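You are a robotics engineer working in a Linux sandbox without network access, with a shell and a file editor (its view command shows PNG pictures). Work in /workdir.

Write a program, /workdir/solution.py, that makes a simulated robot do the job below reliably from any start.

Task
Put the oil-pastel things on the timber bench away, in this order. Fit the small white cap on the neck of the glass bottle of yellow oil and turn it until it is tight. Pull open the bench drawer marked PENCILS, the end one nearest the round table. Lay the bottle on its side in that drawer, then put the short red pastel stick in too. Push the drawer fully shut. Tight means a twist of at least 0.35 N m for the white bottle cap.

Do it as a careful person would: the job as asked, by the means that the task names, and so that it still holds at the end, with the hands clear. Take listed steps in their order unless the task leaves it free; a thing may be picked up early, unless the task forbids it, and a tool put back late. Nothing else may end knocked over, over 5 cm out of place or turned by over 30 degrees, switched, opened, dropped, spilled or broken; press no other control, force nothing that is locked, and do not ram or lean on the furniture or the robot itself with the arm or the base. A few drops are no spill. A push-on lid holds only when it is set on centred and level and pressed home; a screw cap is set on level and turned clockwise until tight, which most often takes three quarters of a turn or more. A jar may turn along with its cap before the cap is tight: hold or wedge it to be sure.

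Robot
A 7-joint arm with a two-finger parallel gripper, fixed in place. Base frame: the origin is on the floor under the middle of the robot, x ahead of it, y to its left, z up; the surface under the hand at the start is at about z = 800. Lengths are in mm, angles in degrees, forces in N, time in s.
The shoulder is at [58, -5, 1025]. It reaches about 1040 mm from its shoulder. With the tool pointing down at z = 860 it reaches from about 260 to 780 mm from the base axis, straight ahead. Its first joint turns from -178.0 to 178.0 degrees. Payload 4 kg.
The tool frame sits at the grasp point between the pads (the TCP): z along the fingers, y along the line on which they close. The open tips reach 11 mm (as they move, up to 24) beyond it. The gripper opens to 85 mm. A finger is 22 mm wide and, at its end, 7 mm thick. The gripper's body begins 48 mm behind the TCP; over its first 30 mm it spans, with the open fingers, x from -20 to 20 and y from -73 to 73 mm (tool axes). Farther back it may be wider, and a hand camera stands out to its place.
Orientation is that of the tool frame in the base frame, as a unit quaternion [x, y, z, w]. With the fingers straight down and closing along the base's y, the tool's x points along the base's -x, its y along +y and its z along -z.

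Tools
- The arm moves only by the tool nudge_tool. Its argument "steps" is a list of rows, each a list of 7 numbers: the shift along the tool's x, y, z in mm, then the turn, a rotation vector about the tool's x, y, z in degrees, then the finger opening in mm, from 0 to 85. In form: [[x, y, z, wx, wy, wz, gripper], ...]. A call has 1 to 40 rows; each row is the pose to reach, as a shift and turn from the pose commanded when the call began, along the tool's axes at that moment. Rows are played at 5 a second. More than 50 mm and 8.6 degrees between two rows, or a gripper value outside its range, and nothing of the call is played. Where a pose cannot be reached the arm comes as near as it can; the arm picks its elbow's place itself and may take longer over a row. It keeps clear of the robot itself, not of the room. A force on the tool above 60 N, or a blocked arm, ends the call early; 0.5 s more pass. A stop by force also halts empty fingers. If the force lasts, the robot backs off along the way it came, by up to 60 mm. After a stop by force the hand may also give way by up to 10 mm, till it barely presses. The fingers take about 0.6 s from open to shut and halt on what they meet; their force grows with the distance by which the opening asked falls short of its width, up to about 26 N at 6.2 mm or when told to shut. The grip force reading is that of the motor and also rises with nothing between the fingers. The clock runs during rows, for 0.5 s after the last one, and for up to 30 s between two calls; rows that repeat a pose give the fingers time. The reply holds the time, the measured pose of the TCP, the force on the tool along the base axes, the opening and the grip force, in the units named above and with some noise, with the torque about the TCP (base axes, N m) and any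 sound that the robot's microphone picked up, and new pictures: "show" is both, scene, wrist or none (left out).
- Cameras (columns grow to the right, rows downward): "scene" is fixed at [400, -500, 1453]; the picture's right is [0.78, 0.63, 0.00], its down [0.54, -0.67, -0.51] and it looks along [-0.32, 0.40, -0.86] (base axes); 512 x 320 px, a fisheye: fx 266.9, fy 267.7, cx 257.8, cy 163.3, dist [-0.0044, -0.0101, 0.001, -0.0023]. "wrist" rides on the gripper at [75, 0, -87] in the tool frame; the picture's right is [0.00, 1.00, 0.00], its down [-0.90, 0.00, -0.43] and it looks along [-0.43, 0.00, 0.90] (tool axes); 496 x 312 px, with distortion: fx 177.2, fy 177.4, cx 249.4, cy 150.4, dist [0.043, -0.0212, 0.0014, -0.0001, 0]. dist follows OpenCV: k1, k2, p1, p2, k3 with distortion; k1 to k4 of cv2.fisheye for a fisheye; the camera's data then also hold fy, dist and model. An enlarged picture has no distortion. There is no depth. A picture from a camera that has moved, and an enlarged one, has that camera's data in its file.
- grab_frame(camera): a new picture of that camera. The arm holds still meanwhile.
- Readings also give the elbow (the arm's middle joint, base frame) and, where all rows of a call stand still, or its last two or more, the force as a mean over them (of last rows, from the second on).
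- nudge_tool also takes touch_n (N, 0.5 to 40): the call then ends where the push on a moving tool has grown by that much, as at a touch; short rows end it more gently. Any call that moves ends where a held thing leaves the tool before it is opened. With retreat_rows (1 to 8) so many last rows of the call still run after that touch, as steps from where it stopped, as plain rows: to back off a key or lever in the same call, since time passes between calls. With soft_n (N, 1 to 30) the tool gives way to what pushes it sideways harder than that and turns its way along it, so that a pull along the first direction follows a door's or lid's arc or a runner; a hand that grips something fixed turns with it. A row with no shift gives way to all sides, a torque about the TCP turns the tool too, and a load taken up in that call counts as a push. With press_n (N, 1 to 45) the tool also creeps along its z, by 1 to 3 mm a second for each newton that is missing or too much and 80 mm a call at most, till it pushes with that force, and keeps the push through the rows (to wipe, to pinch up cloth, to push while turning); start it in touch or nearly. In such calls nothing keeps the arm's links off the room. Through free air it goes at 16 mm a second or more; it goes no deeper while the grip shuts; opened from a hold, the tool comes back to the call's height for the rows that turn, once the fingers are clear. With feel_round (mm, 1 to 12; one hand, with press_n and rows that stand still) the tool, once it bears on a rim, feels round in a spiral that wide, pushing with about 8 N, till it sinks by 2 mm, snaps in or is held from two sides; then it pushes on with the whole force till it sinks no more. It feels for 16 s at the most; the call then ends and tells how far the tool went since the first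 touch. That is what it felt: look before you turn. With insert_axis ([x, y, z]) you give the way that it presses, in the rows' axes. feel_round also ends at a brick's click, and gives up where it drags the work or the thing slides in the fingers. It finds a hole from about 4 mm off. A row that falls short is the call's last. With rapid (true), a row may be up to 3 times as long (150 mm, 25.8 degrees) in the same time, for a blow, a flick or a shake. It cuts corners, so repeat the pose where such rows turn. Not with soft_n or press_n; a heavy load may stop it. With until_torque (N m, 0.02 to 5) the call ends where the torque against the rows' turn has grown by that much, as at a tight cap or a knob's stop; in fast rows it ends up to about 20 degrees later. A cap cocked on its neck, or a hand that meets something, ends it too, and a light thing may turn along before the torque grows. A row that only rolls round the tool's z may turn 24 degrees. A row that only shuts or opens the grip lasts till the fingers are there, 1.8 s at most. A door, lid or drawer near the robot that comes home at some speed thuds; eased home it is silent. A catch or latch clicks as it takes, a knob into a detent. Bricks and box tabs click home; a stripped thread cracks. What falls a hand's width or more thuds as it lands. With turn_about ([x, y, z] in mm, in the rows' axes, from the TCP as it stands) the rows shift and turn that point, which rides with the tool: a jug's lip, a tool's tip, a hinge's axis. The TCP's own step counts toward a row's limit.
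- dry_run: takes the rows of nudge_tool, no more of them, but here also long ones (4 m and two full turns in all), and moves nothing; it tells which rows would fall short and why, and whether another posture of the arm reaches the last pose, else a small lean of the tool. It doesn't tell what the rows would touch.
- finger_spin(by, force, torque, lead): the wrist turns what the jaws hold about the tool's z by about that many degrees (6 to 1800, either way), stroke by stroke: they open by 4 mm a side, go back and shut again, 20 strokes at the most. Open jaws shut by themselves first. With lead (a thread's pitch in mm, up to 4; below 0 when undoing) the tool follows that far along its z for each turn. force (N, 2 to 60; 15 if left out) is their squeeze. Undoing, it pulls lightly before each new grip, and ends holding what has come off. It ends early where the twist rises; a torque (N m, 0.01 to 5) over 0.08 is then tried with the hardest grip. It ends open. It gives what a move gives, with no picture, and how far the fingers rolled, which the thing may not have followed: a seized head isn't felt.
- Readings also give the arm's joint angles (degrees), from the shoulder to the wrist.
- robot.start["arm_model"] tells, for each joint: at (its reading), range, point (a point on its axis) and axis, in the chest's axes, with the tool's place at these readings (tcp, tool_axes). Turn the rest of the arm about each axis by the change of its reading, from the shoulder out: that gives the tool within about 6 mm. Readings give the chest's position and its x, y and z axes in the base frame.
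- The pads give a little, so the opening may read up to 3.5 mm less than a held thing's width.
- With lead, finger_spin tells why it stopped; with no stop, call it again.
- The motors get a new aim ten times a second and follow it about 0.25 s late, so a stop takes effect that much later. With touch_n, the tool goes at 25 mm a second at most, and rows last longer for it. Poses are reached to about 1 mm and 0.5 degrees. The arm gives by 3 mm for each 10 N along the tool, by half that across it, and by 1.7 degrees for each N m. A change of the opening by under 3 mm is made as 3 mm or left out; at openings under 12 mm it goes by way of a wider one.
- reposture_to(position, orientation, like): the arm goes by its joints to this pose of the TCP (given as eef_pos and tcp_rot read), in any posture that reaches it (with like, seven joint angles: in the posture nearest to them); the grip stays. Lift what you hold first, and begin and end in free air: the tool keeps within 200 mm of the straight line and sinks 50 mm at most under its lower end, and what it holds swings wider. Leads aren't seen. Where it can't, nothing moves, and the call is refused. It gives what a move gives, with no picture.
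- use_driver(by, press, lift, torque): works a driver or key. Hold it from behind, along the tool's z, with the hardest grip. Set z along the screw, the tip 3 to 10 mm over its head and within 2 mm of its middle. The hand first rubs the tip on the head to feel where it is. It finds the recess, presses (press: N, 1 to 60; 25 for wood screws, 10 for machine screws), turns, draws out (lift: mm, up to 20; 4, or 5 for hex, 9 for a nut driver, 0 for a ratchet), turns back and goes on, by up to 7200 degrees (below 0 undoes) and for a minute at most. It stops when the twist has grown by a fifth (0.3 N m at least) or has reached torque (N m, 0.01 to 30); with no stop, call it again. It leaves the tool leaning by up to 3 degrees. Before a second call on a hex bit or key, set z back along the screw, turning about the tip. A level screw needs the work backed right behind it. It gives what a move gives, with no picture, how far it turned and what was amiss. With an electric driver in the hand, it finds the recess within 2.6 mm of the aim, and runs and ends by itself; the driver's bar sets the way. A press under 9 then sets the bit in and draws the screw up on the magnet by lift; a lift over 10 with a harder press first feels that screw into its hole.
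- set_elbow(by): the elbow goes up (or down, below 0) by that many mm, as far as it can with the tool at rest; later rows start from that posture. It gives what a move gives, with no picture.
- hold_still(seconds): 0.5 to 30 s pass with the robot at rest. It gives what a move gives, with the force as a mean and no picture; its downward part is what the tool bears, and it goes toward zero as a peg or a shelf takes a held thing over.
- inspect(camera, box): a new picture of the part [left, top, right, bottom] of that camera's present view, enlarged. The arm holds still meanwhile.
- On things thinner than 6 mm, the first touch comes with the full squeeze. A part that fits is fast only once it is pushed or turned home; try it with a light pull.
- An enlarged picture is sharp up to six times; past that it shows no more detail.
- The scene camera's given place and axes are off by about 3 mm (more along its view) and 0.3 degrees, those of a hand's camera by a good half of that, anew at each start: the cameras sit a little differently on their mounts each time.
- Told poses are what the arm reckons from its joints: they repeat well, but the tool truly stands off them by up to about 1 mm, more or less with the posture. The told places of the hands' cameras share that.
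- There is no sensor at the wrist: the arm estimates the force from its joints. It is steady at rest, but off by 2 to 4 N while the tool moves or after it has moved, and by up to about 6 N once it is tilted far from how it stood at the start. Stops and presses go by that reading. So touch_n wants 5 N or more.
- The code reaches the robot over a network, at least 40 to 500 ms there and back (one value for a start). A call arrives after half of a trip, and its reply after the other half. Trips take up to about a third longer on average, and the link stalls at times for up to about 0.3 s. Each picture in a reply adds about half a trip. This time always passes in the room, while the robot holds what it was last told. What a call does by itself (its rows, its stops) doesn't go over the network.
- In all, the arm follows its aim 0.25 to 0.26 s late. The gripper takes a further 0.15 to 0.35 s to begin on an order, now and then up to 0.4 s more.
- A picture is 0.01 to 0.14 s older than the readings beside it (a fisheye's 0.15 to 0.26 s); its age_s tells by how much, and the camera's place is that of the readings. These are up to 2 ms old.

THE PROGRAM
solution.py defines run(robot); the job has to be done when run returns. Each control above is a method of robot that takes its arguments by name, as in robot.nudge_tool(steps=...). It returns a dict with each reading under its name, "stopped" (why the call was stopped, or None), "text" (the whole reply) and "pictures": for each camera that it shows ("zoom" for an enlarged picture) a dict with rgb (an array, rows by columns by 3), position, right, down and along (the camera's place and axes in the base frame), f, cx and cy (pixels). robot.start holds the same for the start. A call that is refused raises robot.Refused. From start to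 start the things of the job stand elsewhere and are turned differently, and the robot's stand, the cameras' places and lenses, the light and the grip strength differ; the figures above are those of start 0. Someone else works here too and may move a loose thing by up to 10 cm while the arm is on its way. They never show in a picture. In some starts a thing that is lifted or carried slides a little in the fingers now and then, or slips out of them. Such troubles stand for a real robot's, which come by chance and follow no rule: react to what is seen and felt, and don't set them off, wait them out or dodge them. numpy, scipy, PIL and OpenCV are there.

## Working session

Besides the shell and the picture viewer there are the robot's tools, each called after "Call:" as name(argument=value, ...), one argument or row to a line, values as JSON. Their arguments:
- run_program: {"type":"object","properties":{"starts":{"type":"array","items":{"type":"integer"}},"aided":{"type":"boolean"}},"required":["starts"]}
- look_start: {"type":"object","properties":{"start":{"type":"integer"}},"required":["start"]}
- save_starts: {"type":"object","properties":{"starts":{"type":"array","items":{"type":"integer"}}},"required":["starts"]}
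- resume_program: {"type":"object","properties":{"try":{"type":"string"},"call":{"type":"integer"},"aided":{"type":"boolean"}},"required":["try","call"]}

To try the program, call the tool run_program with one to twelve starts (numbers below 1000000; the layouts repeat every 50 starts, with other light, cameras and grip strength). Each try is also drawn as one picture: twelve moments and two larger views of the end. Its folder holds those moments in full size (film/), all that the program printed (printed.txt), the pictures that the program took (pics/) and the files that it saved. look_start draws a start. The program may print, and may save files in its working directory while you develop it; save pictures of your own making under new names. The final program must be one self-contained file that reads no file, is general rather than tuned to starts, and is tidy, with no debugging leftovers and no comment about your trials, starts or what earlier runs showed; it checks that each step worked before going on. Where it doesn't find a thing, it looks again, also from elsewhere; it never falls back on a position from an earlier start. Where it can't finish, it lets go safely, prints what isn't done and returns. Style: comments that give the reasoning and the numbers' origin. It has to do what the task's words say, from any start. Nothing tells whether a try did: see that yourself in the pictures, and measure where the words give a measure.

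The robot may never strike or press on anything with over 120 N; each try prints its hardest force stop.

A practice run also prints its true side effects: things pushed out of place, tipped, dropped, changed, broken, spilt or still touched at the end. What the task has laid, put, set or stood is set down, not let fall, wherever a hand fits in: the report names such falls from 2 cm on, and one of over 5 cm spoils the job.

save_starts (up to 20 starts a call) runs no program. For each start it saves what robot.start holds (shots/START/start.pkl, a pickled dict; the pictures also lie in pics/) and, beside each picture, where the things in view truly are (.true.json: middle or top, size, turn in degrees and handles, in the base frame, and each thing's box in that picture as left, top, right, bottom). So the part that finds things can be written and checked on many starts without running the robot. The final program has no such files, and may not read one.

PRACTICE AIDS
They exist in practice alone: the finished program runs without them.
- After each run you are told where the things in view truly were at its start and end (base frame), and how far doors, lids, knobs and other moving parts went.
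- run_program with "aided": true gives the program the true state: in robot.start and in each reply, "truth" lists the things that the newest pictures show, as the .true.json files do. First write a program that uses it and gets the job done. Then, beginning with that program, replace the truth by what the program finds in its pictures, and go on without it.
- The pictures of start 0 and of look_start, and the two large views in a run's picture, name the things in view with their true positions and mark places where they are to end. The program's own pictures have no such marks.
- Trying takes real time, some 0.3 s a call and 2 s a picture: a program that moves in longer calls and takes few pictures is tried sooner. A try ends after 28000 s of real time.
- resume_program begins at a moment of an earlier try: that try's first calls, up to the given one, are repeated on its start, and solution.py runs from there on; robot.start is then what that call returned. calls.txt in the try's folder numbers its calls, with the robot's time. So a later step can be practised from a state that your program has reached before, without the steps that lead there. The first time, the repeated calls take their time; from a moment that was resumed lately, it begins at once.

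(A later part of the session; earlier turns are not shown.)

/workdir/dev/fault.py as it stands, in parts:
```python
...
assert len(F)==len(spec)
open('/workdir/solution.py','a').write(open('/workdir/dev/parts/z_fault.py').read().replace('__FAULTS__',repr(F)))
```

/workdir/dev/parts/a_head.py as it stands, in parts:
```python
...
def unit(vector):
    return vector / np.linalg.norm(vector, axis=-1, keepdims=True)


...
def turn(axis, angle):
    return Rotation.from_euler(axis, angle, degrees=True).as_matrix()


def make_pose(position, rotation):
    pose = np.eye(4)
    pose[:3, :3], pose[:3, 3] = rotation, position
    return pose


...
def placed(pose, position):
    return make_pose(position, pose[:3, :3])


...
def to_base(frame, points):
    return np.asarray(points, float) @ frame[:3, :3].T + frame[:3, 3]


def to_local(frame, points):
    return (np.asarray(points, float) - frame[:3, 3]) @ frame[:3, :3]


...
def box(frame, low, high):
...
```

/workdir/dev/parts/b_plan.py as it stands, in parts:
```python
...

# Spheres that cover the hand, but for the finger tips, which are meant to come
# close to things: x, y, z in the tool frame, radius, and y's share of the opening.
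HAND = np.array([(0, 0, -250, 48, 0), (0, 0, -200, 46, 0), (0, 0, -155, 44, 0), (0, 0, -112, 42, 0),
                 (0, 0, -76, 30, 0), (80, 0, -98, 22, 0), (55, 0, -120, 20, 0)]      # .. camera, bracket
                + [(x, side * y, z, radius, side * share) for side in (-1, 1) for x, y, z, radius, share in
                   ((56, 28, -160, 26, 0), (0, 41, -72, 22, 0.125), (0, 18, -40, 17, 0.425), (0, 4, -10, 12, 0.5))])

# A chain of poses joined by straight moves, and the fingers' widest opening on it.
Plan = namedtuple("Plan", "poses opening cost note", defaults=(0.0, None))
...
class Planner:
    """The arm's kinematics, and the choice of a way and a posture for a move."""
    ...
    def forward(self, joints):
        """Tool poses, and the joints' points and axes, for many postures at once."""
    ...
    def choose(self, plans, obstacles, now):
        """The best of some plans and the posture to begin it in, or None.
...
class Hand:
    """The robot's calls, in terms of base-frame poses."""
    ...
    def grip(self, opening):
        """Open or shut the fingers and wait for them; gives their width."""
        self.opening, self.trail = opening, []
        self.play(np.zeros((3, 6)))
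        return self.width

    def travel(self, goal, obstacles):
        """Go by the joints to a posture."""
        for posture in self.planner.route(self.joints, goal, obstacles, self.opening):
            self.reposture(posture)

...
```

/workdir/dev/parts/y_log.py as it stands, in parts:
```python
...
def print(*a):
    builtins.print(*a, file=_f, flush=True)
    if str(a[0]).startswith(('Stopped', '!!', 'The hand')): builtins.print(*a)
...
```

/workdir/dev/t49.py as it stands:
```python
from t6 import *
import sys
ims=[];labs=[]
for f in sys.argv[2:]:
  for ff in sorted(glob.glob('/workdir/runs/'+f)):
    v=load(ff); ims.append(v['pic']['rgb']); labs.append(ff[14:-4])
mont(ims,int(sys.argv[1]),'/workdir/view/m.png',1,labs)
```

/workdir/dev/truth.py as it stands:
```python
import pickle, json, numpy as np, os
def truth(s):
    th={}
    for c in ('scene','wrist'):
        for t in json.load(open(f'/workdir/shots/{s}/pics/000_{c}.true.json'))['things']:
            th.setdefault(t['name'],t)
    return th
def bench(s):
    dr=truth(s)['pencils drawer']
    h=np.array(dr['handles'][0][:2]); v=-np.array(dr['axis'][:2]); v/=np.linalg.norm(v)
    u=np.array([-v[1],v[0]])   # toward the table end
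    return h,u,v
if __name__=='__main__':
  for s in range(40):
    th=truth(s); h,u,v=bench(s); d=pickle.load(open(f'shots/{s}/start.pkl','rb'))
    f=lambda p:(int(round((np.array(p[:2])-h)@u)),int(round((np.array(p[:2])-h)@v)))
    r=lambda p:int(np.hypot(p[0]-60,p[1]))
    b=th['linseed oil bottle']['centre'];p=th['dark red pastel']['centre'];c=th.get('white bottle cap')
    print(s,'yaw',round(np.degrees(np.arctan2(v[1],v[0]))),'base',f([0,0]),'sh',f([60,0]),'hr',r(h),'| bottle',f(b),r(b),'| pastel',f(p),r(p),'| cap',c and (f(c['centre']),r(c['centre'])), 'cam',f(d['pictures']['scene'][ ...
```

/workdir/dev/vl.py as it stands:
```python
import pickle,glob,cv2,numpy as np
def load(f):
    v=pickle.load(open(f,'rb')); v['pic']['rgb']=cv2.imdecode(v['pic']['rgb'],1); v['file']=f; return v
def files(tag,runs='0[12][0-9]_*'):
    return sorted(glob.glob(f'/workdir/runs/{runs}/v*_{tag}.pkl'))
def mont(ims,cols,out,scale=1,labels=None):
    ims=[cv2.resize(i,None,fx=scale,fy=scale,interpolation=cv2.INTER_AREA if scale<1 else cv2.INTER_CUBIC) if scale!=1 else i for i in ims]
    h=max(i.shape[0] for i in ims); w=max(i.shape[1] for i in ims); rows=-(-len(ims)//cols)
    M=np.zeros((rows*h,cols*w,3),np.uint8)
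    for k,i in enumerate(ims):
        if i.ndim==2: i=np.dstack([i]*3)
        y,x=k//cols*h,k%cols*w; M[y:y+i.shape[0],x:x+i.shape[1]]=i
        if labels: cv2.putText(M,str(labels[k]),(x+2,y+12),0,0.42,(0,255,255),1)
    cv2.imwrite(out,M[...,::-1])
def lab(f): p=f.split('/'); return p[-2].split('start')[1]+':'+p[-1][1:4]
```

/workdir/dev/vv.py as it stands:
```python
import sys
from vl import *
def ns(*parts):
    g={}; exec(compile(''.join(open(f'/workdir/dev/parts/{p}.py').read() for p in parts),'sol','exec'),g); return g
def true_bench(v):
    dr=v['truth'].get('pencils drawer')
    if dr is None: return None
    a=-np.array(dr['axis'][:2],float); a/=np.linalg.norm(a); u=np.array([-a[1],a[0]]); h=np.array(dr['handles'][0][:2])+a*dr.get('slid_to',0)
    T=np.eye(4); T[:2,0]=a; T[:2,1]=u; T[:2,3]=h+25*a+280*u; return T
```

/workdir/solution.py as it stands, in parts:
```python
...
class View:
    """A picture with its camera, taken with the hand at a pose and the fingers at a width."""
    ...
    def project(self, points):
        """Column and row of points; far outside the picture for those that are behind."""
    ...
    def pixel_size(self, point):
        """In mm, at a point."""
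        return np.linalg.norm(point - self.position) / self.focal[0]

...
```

View /workdir/runs/060_start147/film.png

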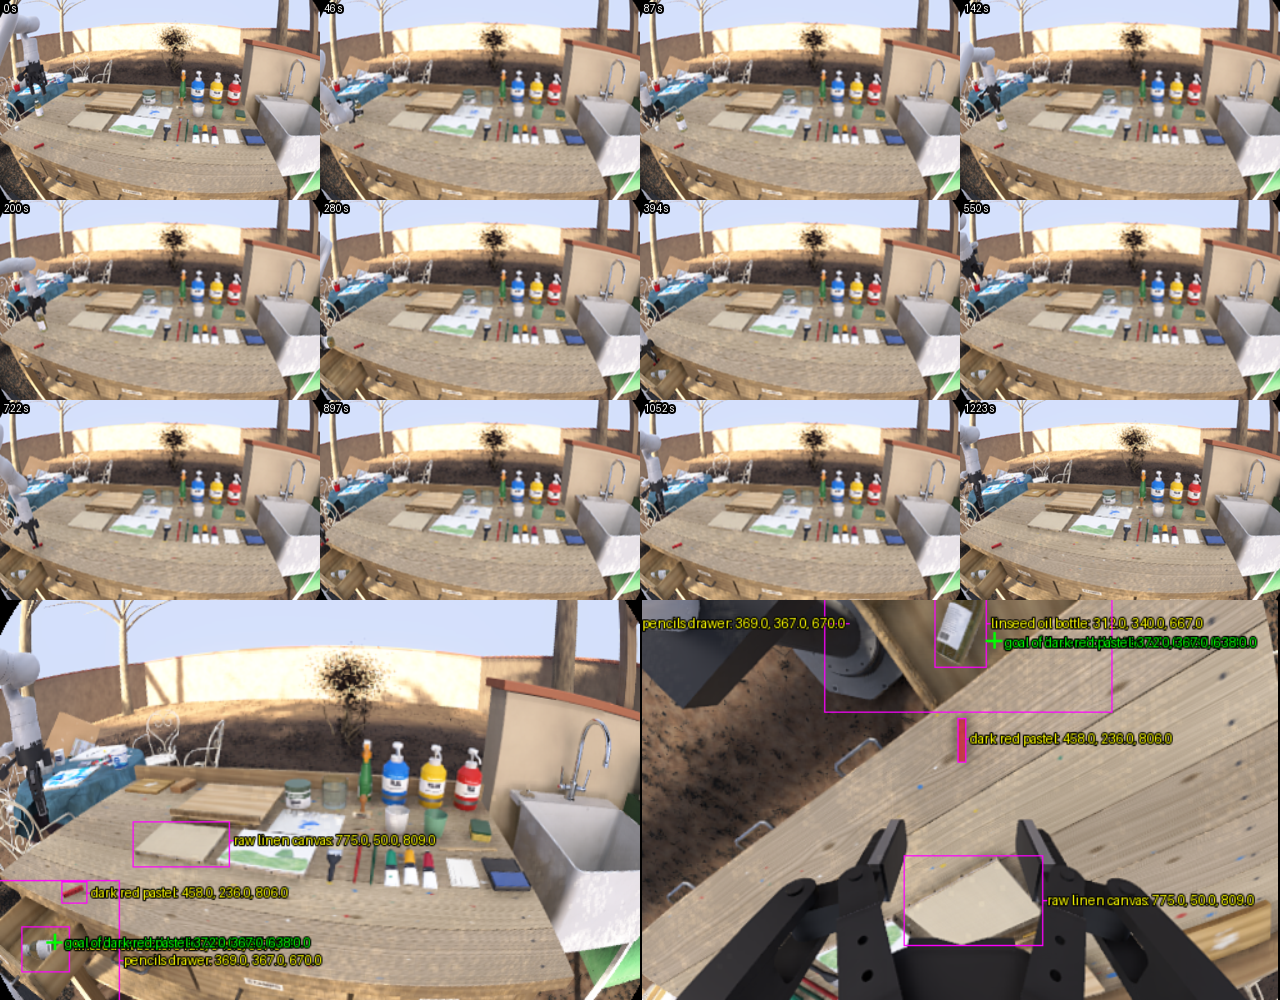

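```bash
cd /workdir/runs/060_start147; grep -n "BENCH\|HANDLE" log.txt | cut -c1-120; sed -n 160,222p log.txt | grep -v " PIC " | cut -c1-230
```

```text
10:  BENCH [399.5 648. ] 0.2 0.77
121:  HANDLE [ 2.  2. -2.] 0.0
129:  HANDLE [ 0.   2.  -2.5] 227.89839758000286
137 t296 grip<set_down<lay_bottle p [316.5, 327.3, 675.8] F [1.0, 0.3, -2.3] M [-0.15, 0.03, 0.12] w 85.1 0.1 j [33, 67, -46, 104, 70, 59, 2] mean force: [0.57, 0.2, -2.96]
138 t299 go<lay_bottle p [316.0, 327.5, 896.0] F [-0.3, -0.6, -2.6] M [-0.1, -0.14, 0.11] w 85.1 0.0 j [25, 45, -61, 98, 49, 79, 18] 
139 t301 go<lay_bottle p [317.7, 328.5, 1019.9] F [-1.3, -0.6, -3.0] M [0.05, -0.21, -0.16] w 85.1 0.1 j [6, 36, -77, 90, 35, 82, 34] 
  LOOK bottle [313.8 341.4 667. ] 123 lying score 0.61 change 7.5 
141 t306 reposture<travel<travel<pick<put_pastel p [418.6, 266.5, 1038.8] F [-1.2, 0.4, -1.9] M [0.0, -0.16, 0.03] w 85.1 0.0 j [12, 24, -41, 84, 20, 78, 74] 
142 t309 reposture<travel<travel<pick<put_pastel p [461.2, 219.9, 1020.2] F [-1.9, 0.5, -2.2] M [-0.19, -0.17, 0.11] w 85.1 0.0 j [23, 22, -8, 84, 3, 74, 114] 
143 t311 grip<pick<put_pastel p [461.0, 219.9, 1020.3] F [-2.0, 0.5, -2.2] M [-0.18, -0.2, 0.1] w 36.5 0.1 j [23, 22, -8, 84, 3, 74, 114] mean force: [-2.05, 0.48, -2.16]
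  LOOK pastel [463.1 216.2 806. ] 326 lying score 0.76 change 4.5 
145 t314 go<pick<put_pastel p [463.8, 216.6, 896.0] F [-0.3, 0.1, 0.1] M [-0.01, -0.03, 0.08] w 35.8 0.1 j [22, 30, -8, 97, 5, 53, 113] 
  LOOK pastel [462.1 217.2 806. ] 326 lying score 0.72 change 1.4 
147 t315 go<pick<put_pastel p [462.5, 217.2, 896.4] F [-0.2, 0.2, 0.4] M [0.0, -0.06, 0.05] w 35.8 0.1 j [23, 29, -8, 97, 5, 53, 113] 
148 t317 go<pick<put_pastel p [461.4, 216.8, 865.3] F [-1.7, 1.3, 0.6] M [-0.23, -0.2, 0.09] w 35.8 0.0 j [23, 32, -8, 100, 6, 49, 112] 
  LOOK pastel [461.1 218.2 806. ] 326 lying score 0.72 change 1.4 
150 t320 feel<pick<put_pastel p [461.9, 217.8, 825.8] F [0.3, 0.2, 0.5] M [-0.03, -0.09, 0.12] w 35.8 0.0 j [24, 36, -6, 101, 5, 43, 113] 
151 t321 go<settle<pick<put_pastel p [462.1, 216.5, 827.7] F [-0.9, -0.1, -0.9] M [0.02, -0.25, -0.03] w 36.5 0.1 j [24, 36, -6, 102, 6, 42, 112] 
152 t322 go<settle<pick<put_pastel p [462.3, 217.9, 826.1] F [-1.5, 0.1, -1.3] M [0.08, -0.38, 0.09] w 36.5 0.0 j [24, 36, -6, 101, 6, 43, 113] 
153 t324 grip<pick<put_pastel p [462.1, 217.7, 825.8] F [-1.4, 0.0, -1.1] M [0.09, -0.32, 0.06] w 12.2 28.7 j [24, 36, -6, 101, 6, 43, 113] mean force: [-1.47, 0.06, -1.09]
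154 t326 go<put_pastel p [461.4, 219.5, 860.3] F [0.1, -0.4, -3.3] M [0.03, -0.08, 0.01] w 12.2 28.7 j [24, 33, -7, 100, 5, 48, 112] 
155 t329 go<put_pastel p [349.7, 427.6, 869.8] F [0.0, -0.8, -0.6] M [0.07, -0.26, -0.02] w 12.2 28.8 j [46, 39, -16, 86, 12, 56, 114] 
156 t331 go<put_pastel p [358.0, 430.9, 712.6] F [-6.1, -12.7, 54.2] M [-0.01, -2.99, -0.41] w 12.2 28.9 j [53, 52, -7, 96, 19, 29, 105] 
157 t332 go<put_pastel p [356.1, 431.3, 709.0] F [-4.3, -1.6, -1.9] M [0.11, -0.4, 0.05] w 12.2 28.3 j [54, 52, -7, 96, 20, 29, 104] stops so far: 1, the hardest at 84 N|stopped in row 2: the force on the tool passed its limit at 
!! stop 157 go<put_pastel stopped in row 2: the force on the tool passed its limit at 84 N (the readings are from after the stop); the commanded pose is now the measured one
158 t334 go<put_pastel p [354.0, 431.8, 703.4] F [-1.5, -0.1, -3.2] M [-0.13, -0.26, -0.05] w 12.2 28.6 j [52, 54, -8, 95, 20, 30, 106] stops so far: 1, the hardest at 84 N|stopped in row 3: the force on the tool changed by as muc
159 t336 grip<let_go p [354.0, 431.9, 703.6] F [-1.4, 0.2, -3.4] M [-0.18, -0.24, -0.05] w 12.2 29.3 j [52, 54, -8, 95, 20, 30, 106] mean force: [-1.41, 0.21, -3.32]|stops so far: 1, the hardest at 84 N
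160 t339 go<let_go p [349.3, 426.5, 870.2] F [0.2, 0.2, -1.3] M [0.01, -0.04, -0.09] w 12.2 28.7 j [45, 39, -17, 87, 13, 56, 114] stops so far: 1, the hardest at 84 N
161 t343 go<let_go p [462.1, 220.8, 860.3] F [-1.0, 1.1, -0.8] M [-0.2, -0.4, -0.02] w 12.2 28.9 j [23, 33, -8, 99, 7, 48, 112] stops so far: 1, the hardest at 84 N
162 t347 feel<set_down<let_go p [461.8, 219.6, 826.6] F [-0.8, -1.3, 1.1] M [0.16, -0.25, 0.15] w 12.2 28.9 j [23, 36, -8, 102, 7, 43, 111] stops so far: 1, the hardest at 84 N|stopped in row 17: the force on the tool changed by a
163 t349 grip<set_down<let_go p [461.9, 219.6, 826.7] F [-0.5, -1.3, 0.5] M [0.2, -0.27, 0.13] w 38.1 0.0 j [23, 36, -8, 101, 7, 43, 111] mean force: [-0.63, -1.27, 0.59]|stops so far: 1, the hardest at 84 N
164 t351 grip<let_go p [461.9, 219.6, 826.6] F [-0.6, -1.2, 0.4] M [0.17, -0.25, 0.15] w 38.1 0.2 j [23, 36, -8, 101, 7, 43, 111] mean force: [-0.6, -1.26, 0.5]|stops so far: 1, the hardest at 84 N
165 t352 go<let_go p [462.0, 219.6, 866.9] F [0.5, -1.3, -2.2] M [0.05, 0.04, -0.09] w 38.1 0.0 j [22, 32, -10, 99, 7, 49, 111] stops so far: 1, the hardest at 84 N
166 t356 go<let_go p [462.3, 219.2, 1020.1] F [-1.5, -0.4, -2.1] M [0.1, -0.27, -0.11] w 38.1 0.0 j [20, 22, -12, 84, 5, 74, 113] stops so far: 1, the hardest at 84 N
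!! let go 166
167 t362 reposture<travel<travel<look_from_above<need<put_pastel p [488.5, 266.9, 1166.6] F [-0.9, -0.9, -3.1] M [0.22, -0.42, 0.05] w 38.1 0.0 j [33, 4, 1, 89, 0, 56, 0] stops so far: 1, the hardest at 84 N
  LOOK pastel [461.  222.2 806. ] 146 lying score 0.80 change 2.2 
170 t373 reposture<travel<travel<pick<put_pastel p [461.4, 222.4, 1020.4] F [-1.0, -1.1, -2.4] M [0.19, -0.1, -0.03] w 38.1 0.0 j [22, 22, -10, 84, 4, 74, 114] stops so far: 1, the hardest at 84 N
171 t374 grip<pick<put_pastel p [461.4, 222.4, 1020.3] F [-1.1, -1.0, -2.3] M [0.16, -0.14, -0.03] w 34.9 0.0 j [22, 22, -10, 84, 4, 74, 114] mean force: [-1.08, -1.08, -2.3]|stops so far: 1, the hardest at 84 N
  LOOK pastel [462.  218.2 806. ] 146 lying score 0.76 change 4.1 
173 t377 go<pick<put_pastel p [460.9, 217.6, 895.6] F [-0.3, 1.8, -0.9] M [-0.35, -0.12, -0.05] w 34.9 0.1 j [23, 30, -8, 97, 5, 54, 113] stops so far: 1, the hardest at 84 N
  LOOK pastel [462.  219.2 806. ] 146 lying score 0.72 change 1.0 
175 t379 go<pick<put_pastel p [462.5, 219.3, 897.4] F [-0.4, -0.3, -1.8] M [0.03, -0.12, -0.03] w 34.9 0.1 j [23, 29, -8, 97, 5, 54, 113] stops so far: 1, the hardest at 84 N
176 t380 go<pick<put_pastel p [462.1, 218.9, 864.4] F [-1.8, 0.0, -1.2] M [-0.14, -0.38, 0.04] w 34.9 0.1 j [23, 32, -8, 99, 6, 49, 112] stops so far: 1, the hardest at 84 N
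  LOOK pastel [461.  220.2 806. ] 146 lying score 0.72 change 1.4 
178 t383 feel<pick<put_pastel p [461.6, 218.9, 826.4] F [0.1, 1.2, -1.1] M [-0.2, 0.05, 0.1] w 34.9 0.1 j [23, 36, -8, 102, 7, 43, 111] stops so far: 1, the hardest at 84 N
179 t384 go<settle<pick<put_pastel p [463.0, 219.1, 826.8] F [-0.9, 1.7, -1.0] M [-0.27, -0.17, 0.13] w 34.9 0.0 j [23, 36, -8, 102, 7, 43, 111] stops so far: 1, the hardest at 84 N
180 t386 go<settle<pick<put_pastel p [461.8, 219.0, 827.0] F [-0.4, 2.1, -0.9] M [-0.37, -0.14, -0.02] w 34.9 0.0 j [24, 36, -8, 101, 7, 44, 111] stops so far: 1, the hardest at 84 N
181 t388 grip<pick<put_pastel p [461.7, 219.3, 826.8] F [0.4, 0.4, -1.2] M [-0.06, -0.02, 0.02] w 12.2 28.4 j [23, 36, -8, 101, 7, 43, 111] mean force: [0.18, 0.82, -1.11]|stops so far: 1, the hardest at 84 N
182 t389 go<put_pastel p [461.0, 222.0, 859.8] F [-0.8, 0.3, -1.5] M [0.01, -0.04, 0.06] w 12.2 28.1 j [24, 33, -7, 100, 5, 48, 112] stops so far: 1, the hardest at 84 N
183 t392 go<put_pastel p [349.5, 427.3, 869.7] F [0.6, -1.6, 0.0] M [0.35, -0.06, 0.15] w 12.2 28.8 j [46, 39, -16, 86, 12, 56, 114] stops so far: 1, the hardest at 84 N
184 t394 go<put_pastel p [358.4, 431.7, 712.7] F [-6.4, -12.2, 53.8] M [-0.2, -3.17, -0.49] w 12.2 28.8 j [53, 52, -7, 95, 19, 29, 106] stops so far: 1, the hardest at 84 N
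185 t396 go<put_pastel p [356.6, 433.6, 711.4] F [-8.8, -1.5, 3.5] M [0.19, -1.13, 0.0] w 12.2 28.4 j [54, 52, -7, 96, 20, 29, 104] stops so far: 2, the hardest at 84 N|stopped in row 2: the force on the tool passed its limit at 8
!! stop 185 go<put_pastel stopped in row 2: the force on the tool passed its limit at 83 N (the readings are from after the stop); the commanded pose is now the measured one
186 t397 go<put_pastel p [354.0, 431.1, 703.0] F [-5.4, 0.2, -1.9] M [-0.03, -0.64, 0.14] w 12.2 28.6 j [52, 54, -8, 95, 20, 30, 106] stops so far: 2, the hardest at 84 N|stopped in row 3: the force on the tool changed by as much 
187 t399 grip<let_go p [353.7, 430.8, 703.2] F [-6.7, -1.1, -2.3] M [0.17, -0.65, 0.21] w 12.2 29.2 j [52, 54, -8, 95, 20, 30, 106] mean force: [-7.08, -1.16, -1.37]|stops so far: 2, the hardest at 84 N
188 t402 go<let_go p [355.5, 426.5, 871.0] F [0.0, -1.3, -2.3] M [-0.01, -0.01, -0.16] w 12.2 29.1 j [44, 40, -18, 85, 12, 57, 115] stops so far: 2, the hardest at 84 N
```

```bash
cd /workdir/dev && cat t6.py | head -30; ls ../runs/060_start147 | head -8; grep -n "^156 \|^155 \|^157 " ../runs/060_start147/calls.txt | cut -c1-600; ls ../shots | head -3
```

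```text
from vv import *
g=ns('a_head','b_plan','c0_thing','c1_eyes'); globals().update({k:v for k,v in g.items() if not k.startswith('__')})
def V(v): return View(v['pic'],v['pose'],v['width'])
def draw(w,rgb,pts,tan):
    im=cv2.resize(rgb,None,fx=2,fy=2,interpolation=cv2.INTER_CUBIC)
    a=w.project(pts)*2+0.5; b=w.project(pts+1.0*unit(np.cross(tan,pts-w.position)))*2+0.5
    for p,q in zip(a,b):
        cv2.circle(im,tuple(np.round(p).astype(int)),1,(255,0,0),-1); cv2.circle(im,tuple(np.round(q).astype(int)),0,(0,0,255),-1)
    return im
RUNS=[d.split('/')[-1] for d in sorted(glob.glob('/workdir/runs/015_*')+glob.glob('/workdir/runs/02[45]_*'))]
NAMES = {"bottle": "linseed oil bottle", "cap": "white bottle cap", "pastel": "dark red pastel"}
def true_thing(v,name):
    t=v['truth'].get(NAMES[name]); capped=v['capped']
    if t is None: return None
    c=np.array(t['centre'],float)
    if name=='pastel': return Thing(name,c,t['yaw']+90,True)
    if name=='bottle' and t['tilt']>60:
        k=np.array(v['truth'][NAMES['cap']]['centre'])-c; h=heading_of(k)
        return Thing(name,c+2*level(h),h,True,capped)
    if name=='bottle': return Thing(name,at_height(c,800+(147 if capped else 143)/2),capped=capped)
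    return Thing(name,c)
calls.txt
film
film.png
log.txt
pics
printed.txt
solution.py
v002_find_bench.pkl
155:155 328.7 s nudge_tool
156:156 331.2 s nudge_tool
157:157 332.4 s nudge_tool
0
1
10
```

```bash
cd /workdir/dev && cat > t66.py <<'E'
from t6 import *
import pickle
np.set_printoptions(precision=1,suppress=True,linewidth=160)
st=pickle.load(open('/workdir/shots/0/start.pkl','rb')); P=Planner(st)
B=make_pose((399.5,648,0),turn('z',0.2))
for j,p in ([46,39,-16,86,12,56,114],[349.7,427.6,869.8]),([53,52,-7,96,19,29,105],[358,430.9,712.6]),([52,54,-8,95,20,30,106],[354,431.8,703.4]):
    T=P.forward(np.array([j],float))[0][0]; print(T[:3,3],p,'axes',np.round(T[:3,:3].T,2).tolist())
    T=placed(T,p)
    local = HAND[:, :3] + 12*np.outer(HAND[:, 4], (0, 1, 0)); C=to_base(T,local)
    d=box(B,(0,-1700,0),(850,0,800))(C)-HAND[:,3]; print(d)
    print('edge in tool',to_local(T,np.array([(400,y,800) for y in (370,390,410,430,450)])).tolist())
E
python t66.py; python t49.py 3 '/workdir/runs/060_start147/v1[34]*'
```

```text
[353.3 430.7 871.7] [349.7, 427.6, 869.8] axes [[-1.0, 0.01, -0.01], [0.01, 1.0, 0.01], [0.01, 0.01, -1.0]]
[276.  228.7 186.6 146.9 124.4 190.6 197.2 227.3 128.5 103.9  82.5 227.5 128.9 104.   82.5]
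edge in tool [[-50.732013957870805, -57.648922098132886, 69.44605709894088], [-50.45753318760529, -37.6519299421336, 69.65816324638888], [-50.18305241733979, -17.654937786134308, 69.87026939383689], [-49.90857164707428, 2.342054369864978, 70.08237554128489], [-49.63409087680877, 22.339046525864266, 70.29448168873289]]
[356.4 429.3 712.2] [358, 430.9, 712.6] axes [[-1.0, 0.03, -0.09], [0.02, 1.0, 0.03], [0.09, 0.03, -0.99]]
[126.3  81.3  43.8  16.1  19.5 109.2  91.7 105.5  28.3  29.7  31.5 105.1  25.9  28.4  30.9]
edge in tool [[-51.707710903670666, -56.79870358085637, -84.9222608730383], [-51.152681210395315, -36.816650908796866, -84.28231006706453], [-50.59765151711996, -16.83459823673736, -83.64235926109075], [-50.042621823844605, 3.147454435322148, -83.00240845511698], [-49.487592130569254, 23.129507107381652, -82.3624576491432]]
[355.7 423.3 697.8] [354, 431.8, 703.4] axes [[-1.0, 0.0, -0.08], [0.0, 1.0, 0.01], [0.08, 0.01, -1.0]]
[118.   73.8  38.   14.8  22.  111.4  91.8 102.5  30.   32.4  35.1 102.3  29.4  32.1  34.9]
edge in tool [[-53.39281425365043, -60.917034805784176, -93.30124762497488], [-53.32217134680718, -40.91771617493142, -93.15195636480979], [-53.25152843996394, -20.918397544078662, -93.00266510464469], [-53.180885533120694, -0.9190789132259068, -92.8533738444796], [-53.110242626277454, 19.08023971762685, -92.70408258431452]]Traceback (most recent call last):
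  File "/workdir/dev/t49.py", line 7, in <module>
    mont(ims,int(sys.argv[1]),'/workdir/view/m.png',1,labs)
    ~~~~^^^^^^^^^^^^^^^^^^^^^^^^^^^^^^^^^^^^^^^^^^^^^^^^^^^
  File "/workdir/dev/vl.py", line 8, in mont
    h=max(i.shape[0] for i in ims); w=max(i.shape[1] for i in ims); rows=-(-len(ims)//cols)
ValueError: max() iterable argument is empty
```

```bash
cd /workdir/dev && cp ../solution.py /tmp/dev_sol.py && cat parts/a_head.py parts/b_plan.py > ../solution.py && cat >> ../solution.py <<'E'

import pickle
def run(robot):
    hand = Hand(robot)
    cam = robot.start["pictures"]["scene"]
    pos, along = np.array(cam["position"]), np.array(cam["along"])
    out = []
    centre = pos + 480 * unit(np.array([0.05, 0.75, -0.66]))
    look = unit(centre - pos)
    for k, roll in enumerate((0, 45, 90, 135, 180, 270)):
        z = unit(np.cross(look, (1, 0, 0))); z *= -np.sign(z[2])
        R = np.column_stack([np.cross(look, z), look, z]) @ turn("z", roll)
        pose = make_pose(centre + 130 * z, R)
        ch = hand.planner.choose([Plan([pose], 85.0)], [box(np.eye(4), (-2000, -2000, 0), (2000, 2000, 880))], hand.joints)
        if not ch:
            print("no", roll); continue
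        hand.travel(ch[1], [box(np.eye(4), (-2000, -2000, 0), (2000, 2000, 880))])
        hand.grip(12)
        d = unit(centre - pos); l = np.array([d @ cam["right"], d @ cam["down"], d @ along])
        th = np.arccos(l[2]); px = np.array([cam["cx"], cam["cy"]]) + cam["f"] * th * l[:2] / np.hypot(*l[:2])
        b = [int(px[0] - 110), int(max(0, px[1] - 95)), int(px[0] + 110), int(max(0, px[1] - 95) + 190)]
        r = robot.inspect(camera="scene", box=b)
        out.append((roll, hand.pose, r["pictures"]["zoom"]))
    pickle.dump(out, open("hand.pkl", "wb"))
E
```

```text
(no output)
```

Call:
run_program(
  starts=[0],
  aided=true,
)

```text
start 0: the program ran to its end; ended at 31 s after 18 calls; force stops 0; side effects: none; picture: runs/061_start0/film.png
truly, at the start (base frame, mm): linseed oil bottle middle [735.0, 289.0, 871.0], turned -102.0 degrees; pencils drawer middle [647.0, 367.0, 670.0], slid to 0.0 (shut 0.0, open 340.0); dark red pastel middle [596.0, 151.0, 806.0], turned -102.0 degrees
truly, at the end (base frame, mm): linseed oil bottle middle [735.0, 289.0, 871.0], turned -102.0 degrees; dark red pastel middle [596.0, 151.0, 806.0], turned -102.0 degrees; stamps drawer middle [647.0, -323.0, 670.0], slid to 0.0 (shut 0.0, open 340.0)
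truly, parts that move: pencils drawer slides from 0 (shut) to 340 (open) mm: 0 at the start, 0 to 0 on the way, 0 at the end; stamps drawer slides from 0 (shut) to 340 (open) mm: 0 at the start, 0 to 0 on the way, 0 at the end
```

```bash
cd /workdir/dev && cp /tmp/dev_sol.py ../solution.py && cat > t67.py <<'E'
from t6 import *
import pickle
from vl import mont
out=pickle.load(open('/workdir/runs/061_start0/hand.pkl','rb')); ims=[];labs=[]
for roll,pose,pic in out:
    w=View(pic,pose,12); im=cv2.resize(pic['rgb'],None,fx=1.3,fy=1.3,interpolation=cv2.INTER_CUBIC).copy(); k=1.3
    local = HAND[:, :3] + 12*np.outer(HAND[:, 4], (0, 1, 0))
    for c,r in zip(to_base(pose,local),HAND[:,3]):
        cv2.circle(im,tuple((w.project(c)*k).astype(int)),int(k*r/w.pixel_size(c)),(0,255,0),1)
    cv2.circle(im,tuple((w.project(to_base(pose,(-51,-18,-88)))*k).astype(int)),3,(255,0,0),-1)
    ims.append(im); labs.append(str(roll)); print(im.shape)
mont(ims,2,'/workdir/view/m.png',1,labs)
E
python t67.py
```

```text
(666, 666, 3)
(666, 666, 3)
(666, 666, 3)
(666, 666, 3)
(666, 666, 3)
(666, 666, 3)
```

View /workdir/view/m.png

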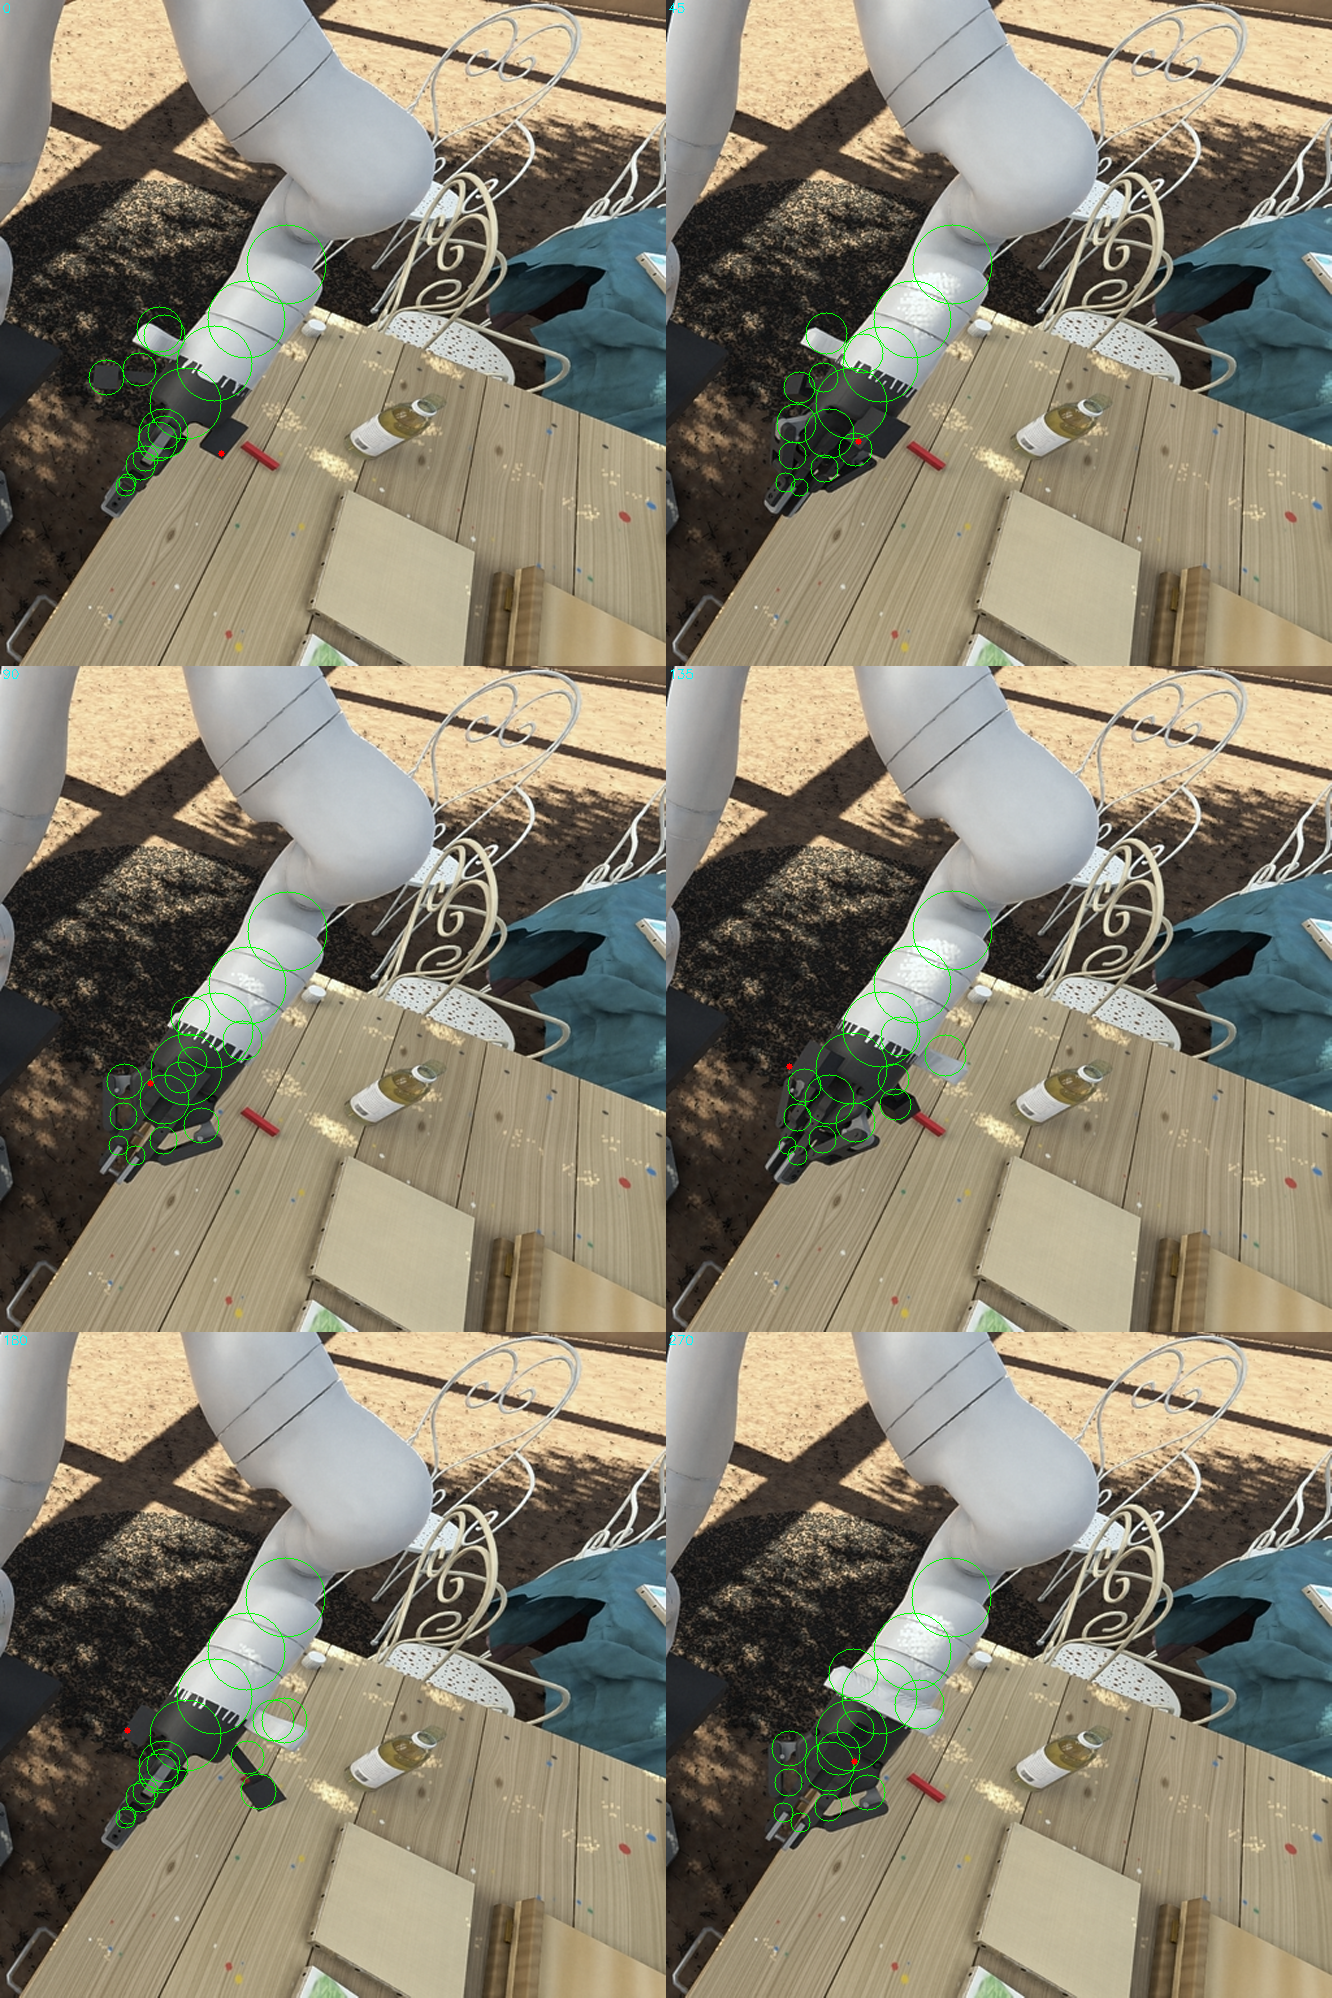

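```bash
cd /workdir/dev && cat > t68.py <<'E'
from t6 import *
import pickle
from vl import mont
out=pickle.load(open('/workdir/runs/061_start0/hand.pkl','rb')); ims=[];labs=[]
for roll,pose,pic in out:
    if roll in (45,135): continue
    w=View(pic,pose,12); s=0.55
    a,z=np.meshgrid(np.arange(-120,120,s),np.arange(-230,35,s))
    if roll in (0,180): P=np.dstack([a,0*a,z]); lab_='x'
    else: P=np.dstack([0*a,a,z]); lab_='y'
    im=cv2.remap(pic['rgb'],w.project(to_base(pose,P)).astype(np.float32),None,cv2.INTER_CUBIC)
    im=(255*(im/255.)**0.6).astype(np.uint8)
    for v in range(-100,101,20): 
        c=int((v+120)/s); im[::4,c]=(0,255,0); cv2.putText(im,str(v),(c-12,10),0,0.3,(255,0,0))
    for v in range(-220,21,20):
        r=int((v+230)/s); im[r,::4]=(0,255,0); cv2.putText(im,str(v),(0,r),0,0.3,(255,0,0))
    print(roll,to_local(pose,w.position).round())
    ims.append(im); labs.append('')
mont(ims,2,'/workdir/view/m.png',1,labs)
E
python t68.py
```

```text
0 [  -0. -480. -132.]
90 [-480.   -2. -130.]
180 [  -1.  480. -129.]
270 [ 479.    0. -132.]
```

View /workdir/view/m.png

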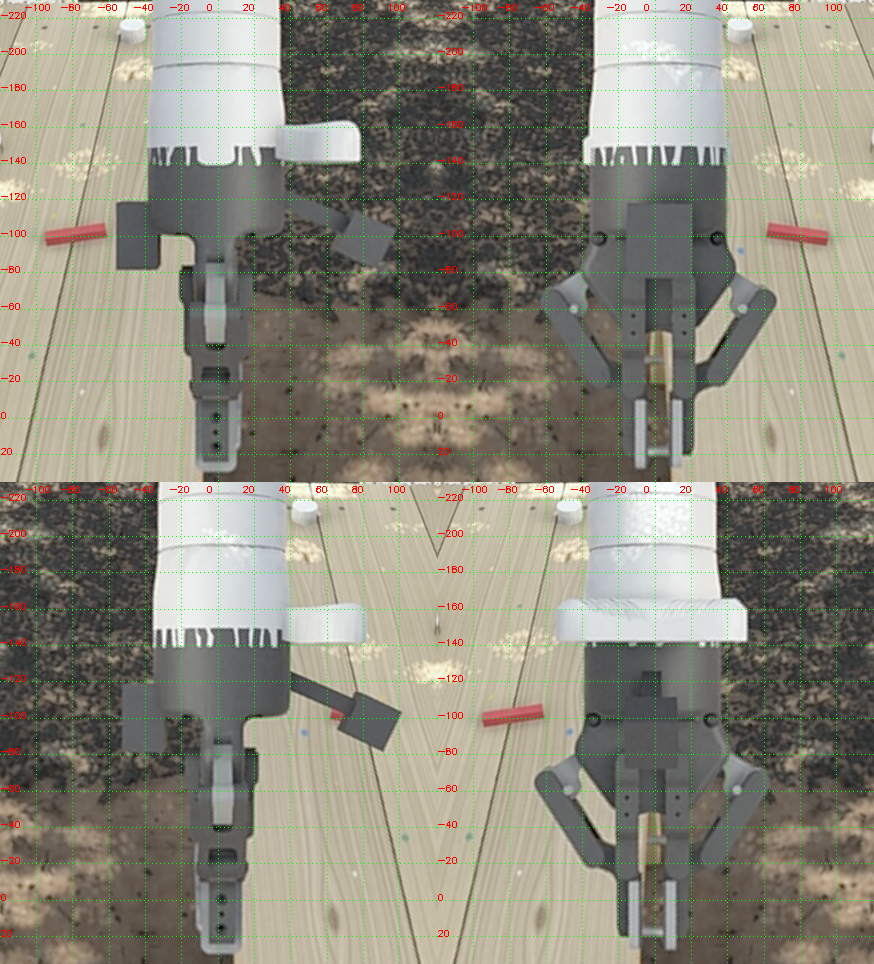

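```bash
cd /workdir/dev && python - <<'E'
s=open('/workdir/runs/061_start0/solution.py').read()
s=s.replace("for k, roll in enumerate((0, 45, 90, 135, 180, 270)):","for roll, w in ((90, 85), (90, 60), (90, 36), (90, 12), (0, 85), (0, 36)):").replace("hand.grip(12)","hand.grip(w); hand.grip(w)").replace("out.append((roll,","out.append(((roll, w),")
open('/workdir/solution.py','w').write(s)
E
cat fk.sh; sed -n 1,200p fake.py | grep -n "room\|def \|print" | head -50
```

```text
#!/bin/bash
# fk.sh A B : run fake on A..B in two halves
export OMP_NUM_THREADS=1; M=$(( ($1+$2)/2 ))
(python /workdir/dev/fake.py $(seq $1 $M) > /tmp/a.txt 2>&1 &  python /workdir/dev/fake.py $(seq $((M+1)) $2) > /tmp/b.txt 2>&1; wait)
cat /tmp/a.txt /tmp/b.txt | sed -E 's/ Not done.*//' | cut -c1-240
9:def rough_benches(v): return [W.bench]
10:def fit_bench(v,b): return W.bench,1
11:def mover(name):
19:    def __init__(s,h): s.hand=h
20:    def view(s): return None
21:    def zoom(s,*a): return None
22:    def seen(s,n):
26:    def find(s,v,g): return s.seen(g[0][0].name)
27:    def find_again(s,t): mover(t.name); return s.seen(t.name)
28:    def sag(s,t,g): return 0
29:    def cap_and_neck(s,c,b): return c.middle,at_height(b.middle,943)
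30:    def find_handle(s,b,e): return e
31:def stack():
37:    def __init__(s,st):
39:    def P(s): return s.pl.forward(s.q[None])[0][0]
40:    def reply(s,stopped=None):
43:    def check(s,st):
49:        c=s.pl.clearance(s.q[None],ob,min(j.hand.opening or s.w,85))[0]; jr=s.pl.joint_room(s.q)
52:    def nudge_tool(s,steps,**kw):
82:    def reposture_to(s,position,orientation,like):
85:def choose(self,plans,*a,**k):
94:def init(self,r): _init(self,r); W.job=self
96:def setup(s,seed):
118:        run(r); print(s,f't{r.t:.0f} cpu{time.time()-t:.0f}/{W.tmax:.0f} c{r.minc:.0f} j{r.minj:.0f}',' '.join(W.log),flush=True)
```

Call:
run_program(
  starts=[0],
  aided=true,
)

```text
start 0: the program ran to its end; ended at 30 s after 20 calls; force stops 0; side effects: none; picture: runs/062_start0/film.png
truly, at the start (base frame, mm): linseed oil bottle middle [735.0, 289.0, 871.0], turned -102.0 degrees; pencils drawer middle [647.0, 367.0, 670.0], slid to 0.0 (shut 0.0, open 340.0); dark red pastel middle [596.0, 151.0, 806.0], turned -102.0 degrees
truly, at the end (base frame, mm): linseed oil bottle middle [735.0, 289.0, 871.0], turned -102.0 degrees; dark red pastel middle [596.0, 151.0, 806.0], turned -102.0 degrees; stamps drawer middle [647.0, -323.0, 670.0], slid to 0.0 (shut 0.0, open 340.0)
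truly, parts that move: pencils drawer slides from 0 (shut) to 340 (open) mm: 0 at the start, 0 to 0 on the way, 0 at the end; stamps drawer slides from 0 (shut) to 340 (open) mm: 0 at the start, 0 to 0 on the way, 0 at the end
```

```bash
cd /workdir/dev && cp /tmp/dev_sol.py ../solution.py && cp -r parts old/parts_060 && python - <<'E'
p='parts/b_plan.py'; s=open(p).read()
a=s.index("# Spheres that cover the hand"); b=s.index("# A chain of poses")
s=s[:a]+'''# Spheres that cover the hand, as measured in scene pictures, but for the finger tips, which are meant to come
# close to things: x, y, z in the tool frame, radius, and y's share of the opening.  Each has a mirror image in y.
HAND = np.array([(0, 0, -250, 48, 0), (0, 0, -200, 46, 0), (0, 0, -155, 44, 0), (0, 0, -115, 42, 0),      # wrist
                 (84, 0, -101, 21, 0), (55, 0, -117, 16, 0),                  # camera on its stalk
                 (60, 0, -156, 24, 0), (60, 30, -156, 25, 0),                 # bracket behind that
                 (-42, 8, -94, 17, 0), (-42, 8, -112, 17, 0),                 # box on the other side
                 (0, 0, -76, 30, 0), (0, 41, -72, 22, 0.125),                 # palm and knuckles
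                 (0, 29, -44, 18, 0.33), (0, 13, -24, 16, 0.45), (0, 3, -6, 12, 0.5)])      # fingers
HAND = np.unique(np.vstack([HAND, HAND * (1, -1, 1, 1, -1)]), axis=0)

'''+s[b:]
open(p,'w').write(s)
E
cat > t68.py <<'E'
from t6 import *
import pickle
from vl import mont
out=pickle.load(open('/workdir/runs/062_start0/hand.pkl','rb')); ims=[];labs=[]
for (roll,wd),pose,pic in out:
    w=View(pic,pose,12); s=0.6
    a,z=np.meshgrid(np.arange(-110,110,s),np.arange(-190,35,s))
    P=np.dstack([a,0*a,z+3.5]) if roll==0 else np.dstack([0*a,a+2,z+3.5])
    im=cv2.remap(pic['rgb'],w.project(to_base(pose,P)).astype(np.float32),None,cv2.INTER_CUBIC)
    im=(255*(im/255.)**0.6).astype(np.uint8)
    for x,y,zz,r,sh in HAND:
        u=x if roll==0 else y+sh*wd
        cv2.circle(im,(int((u+110)/s),int((zz+190)/s)),int(r/s),(0,255,0),1)
    ims.append(im); labs.append(f'{roll} {wd}')
mont(ims,3,'/workdir/view/m.png',1,labs); print(len(HAND))
E
python t68.py
```

```text
22
```

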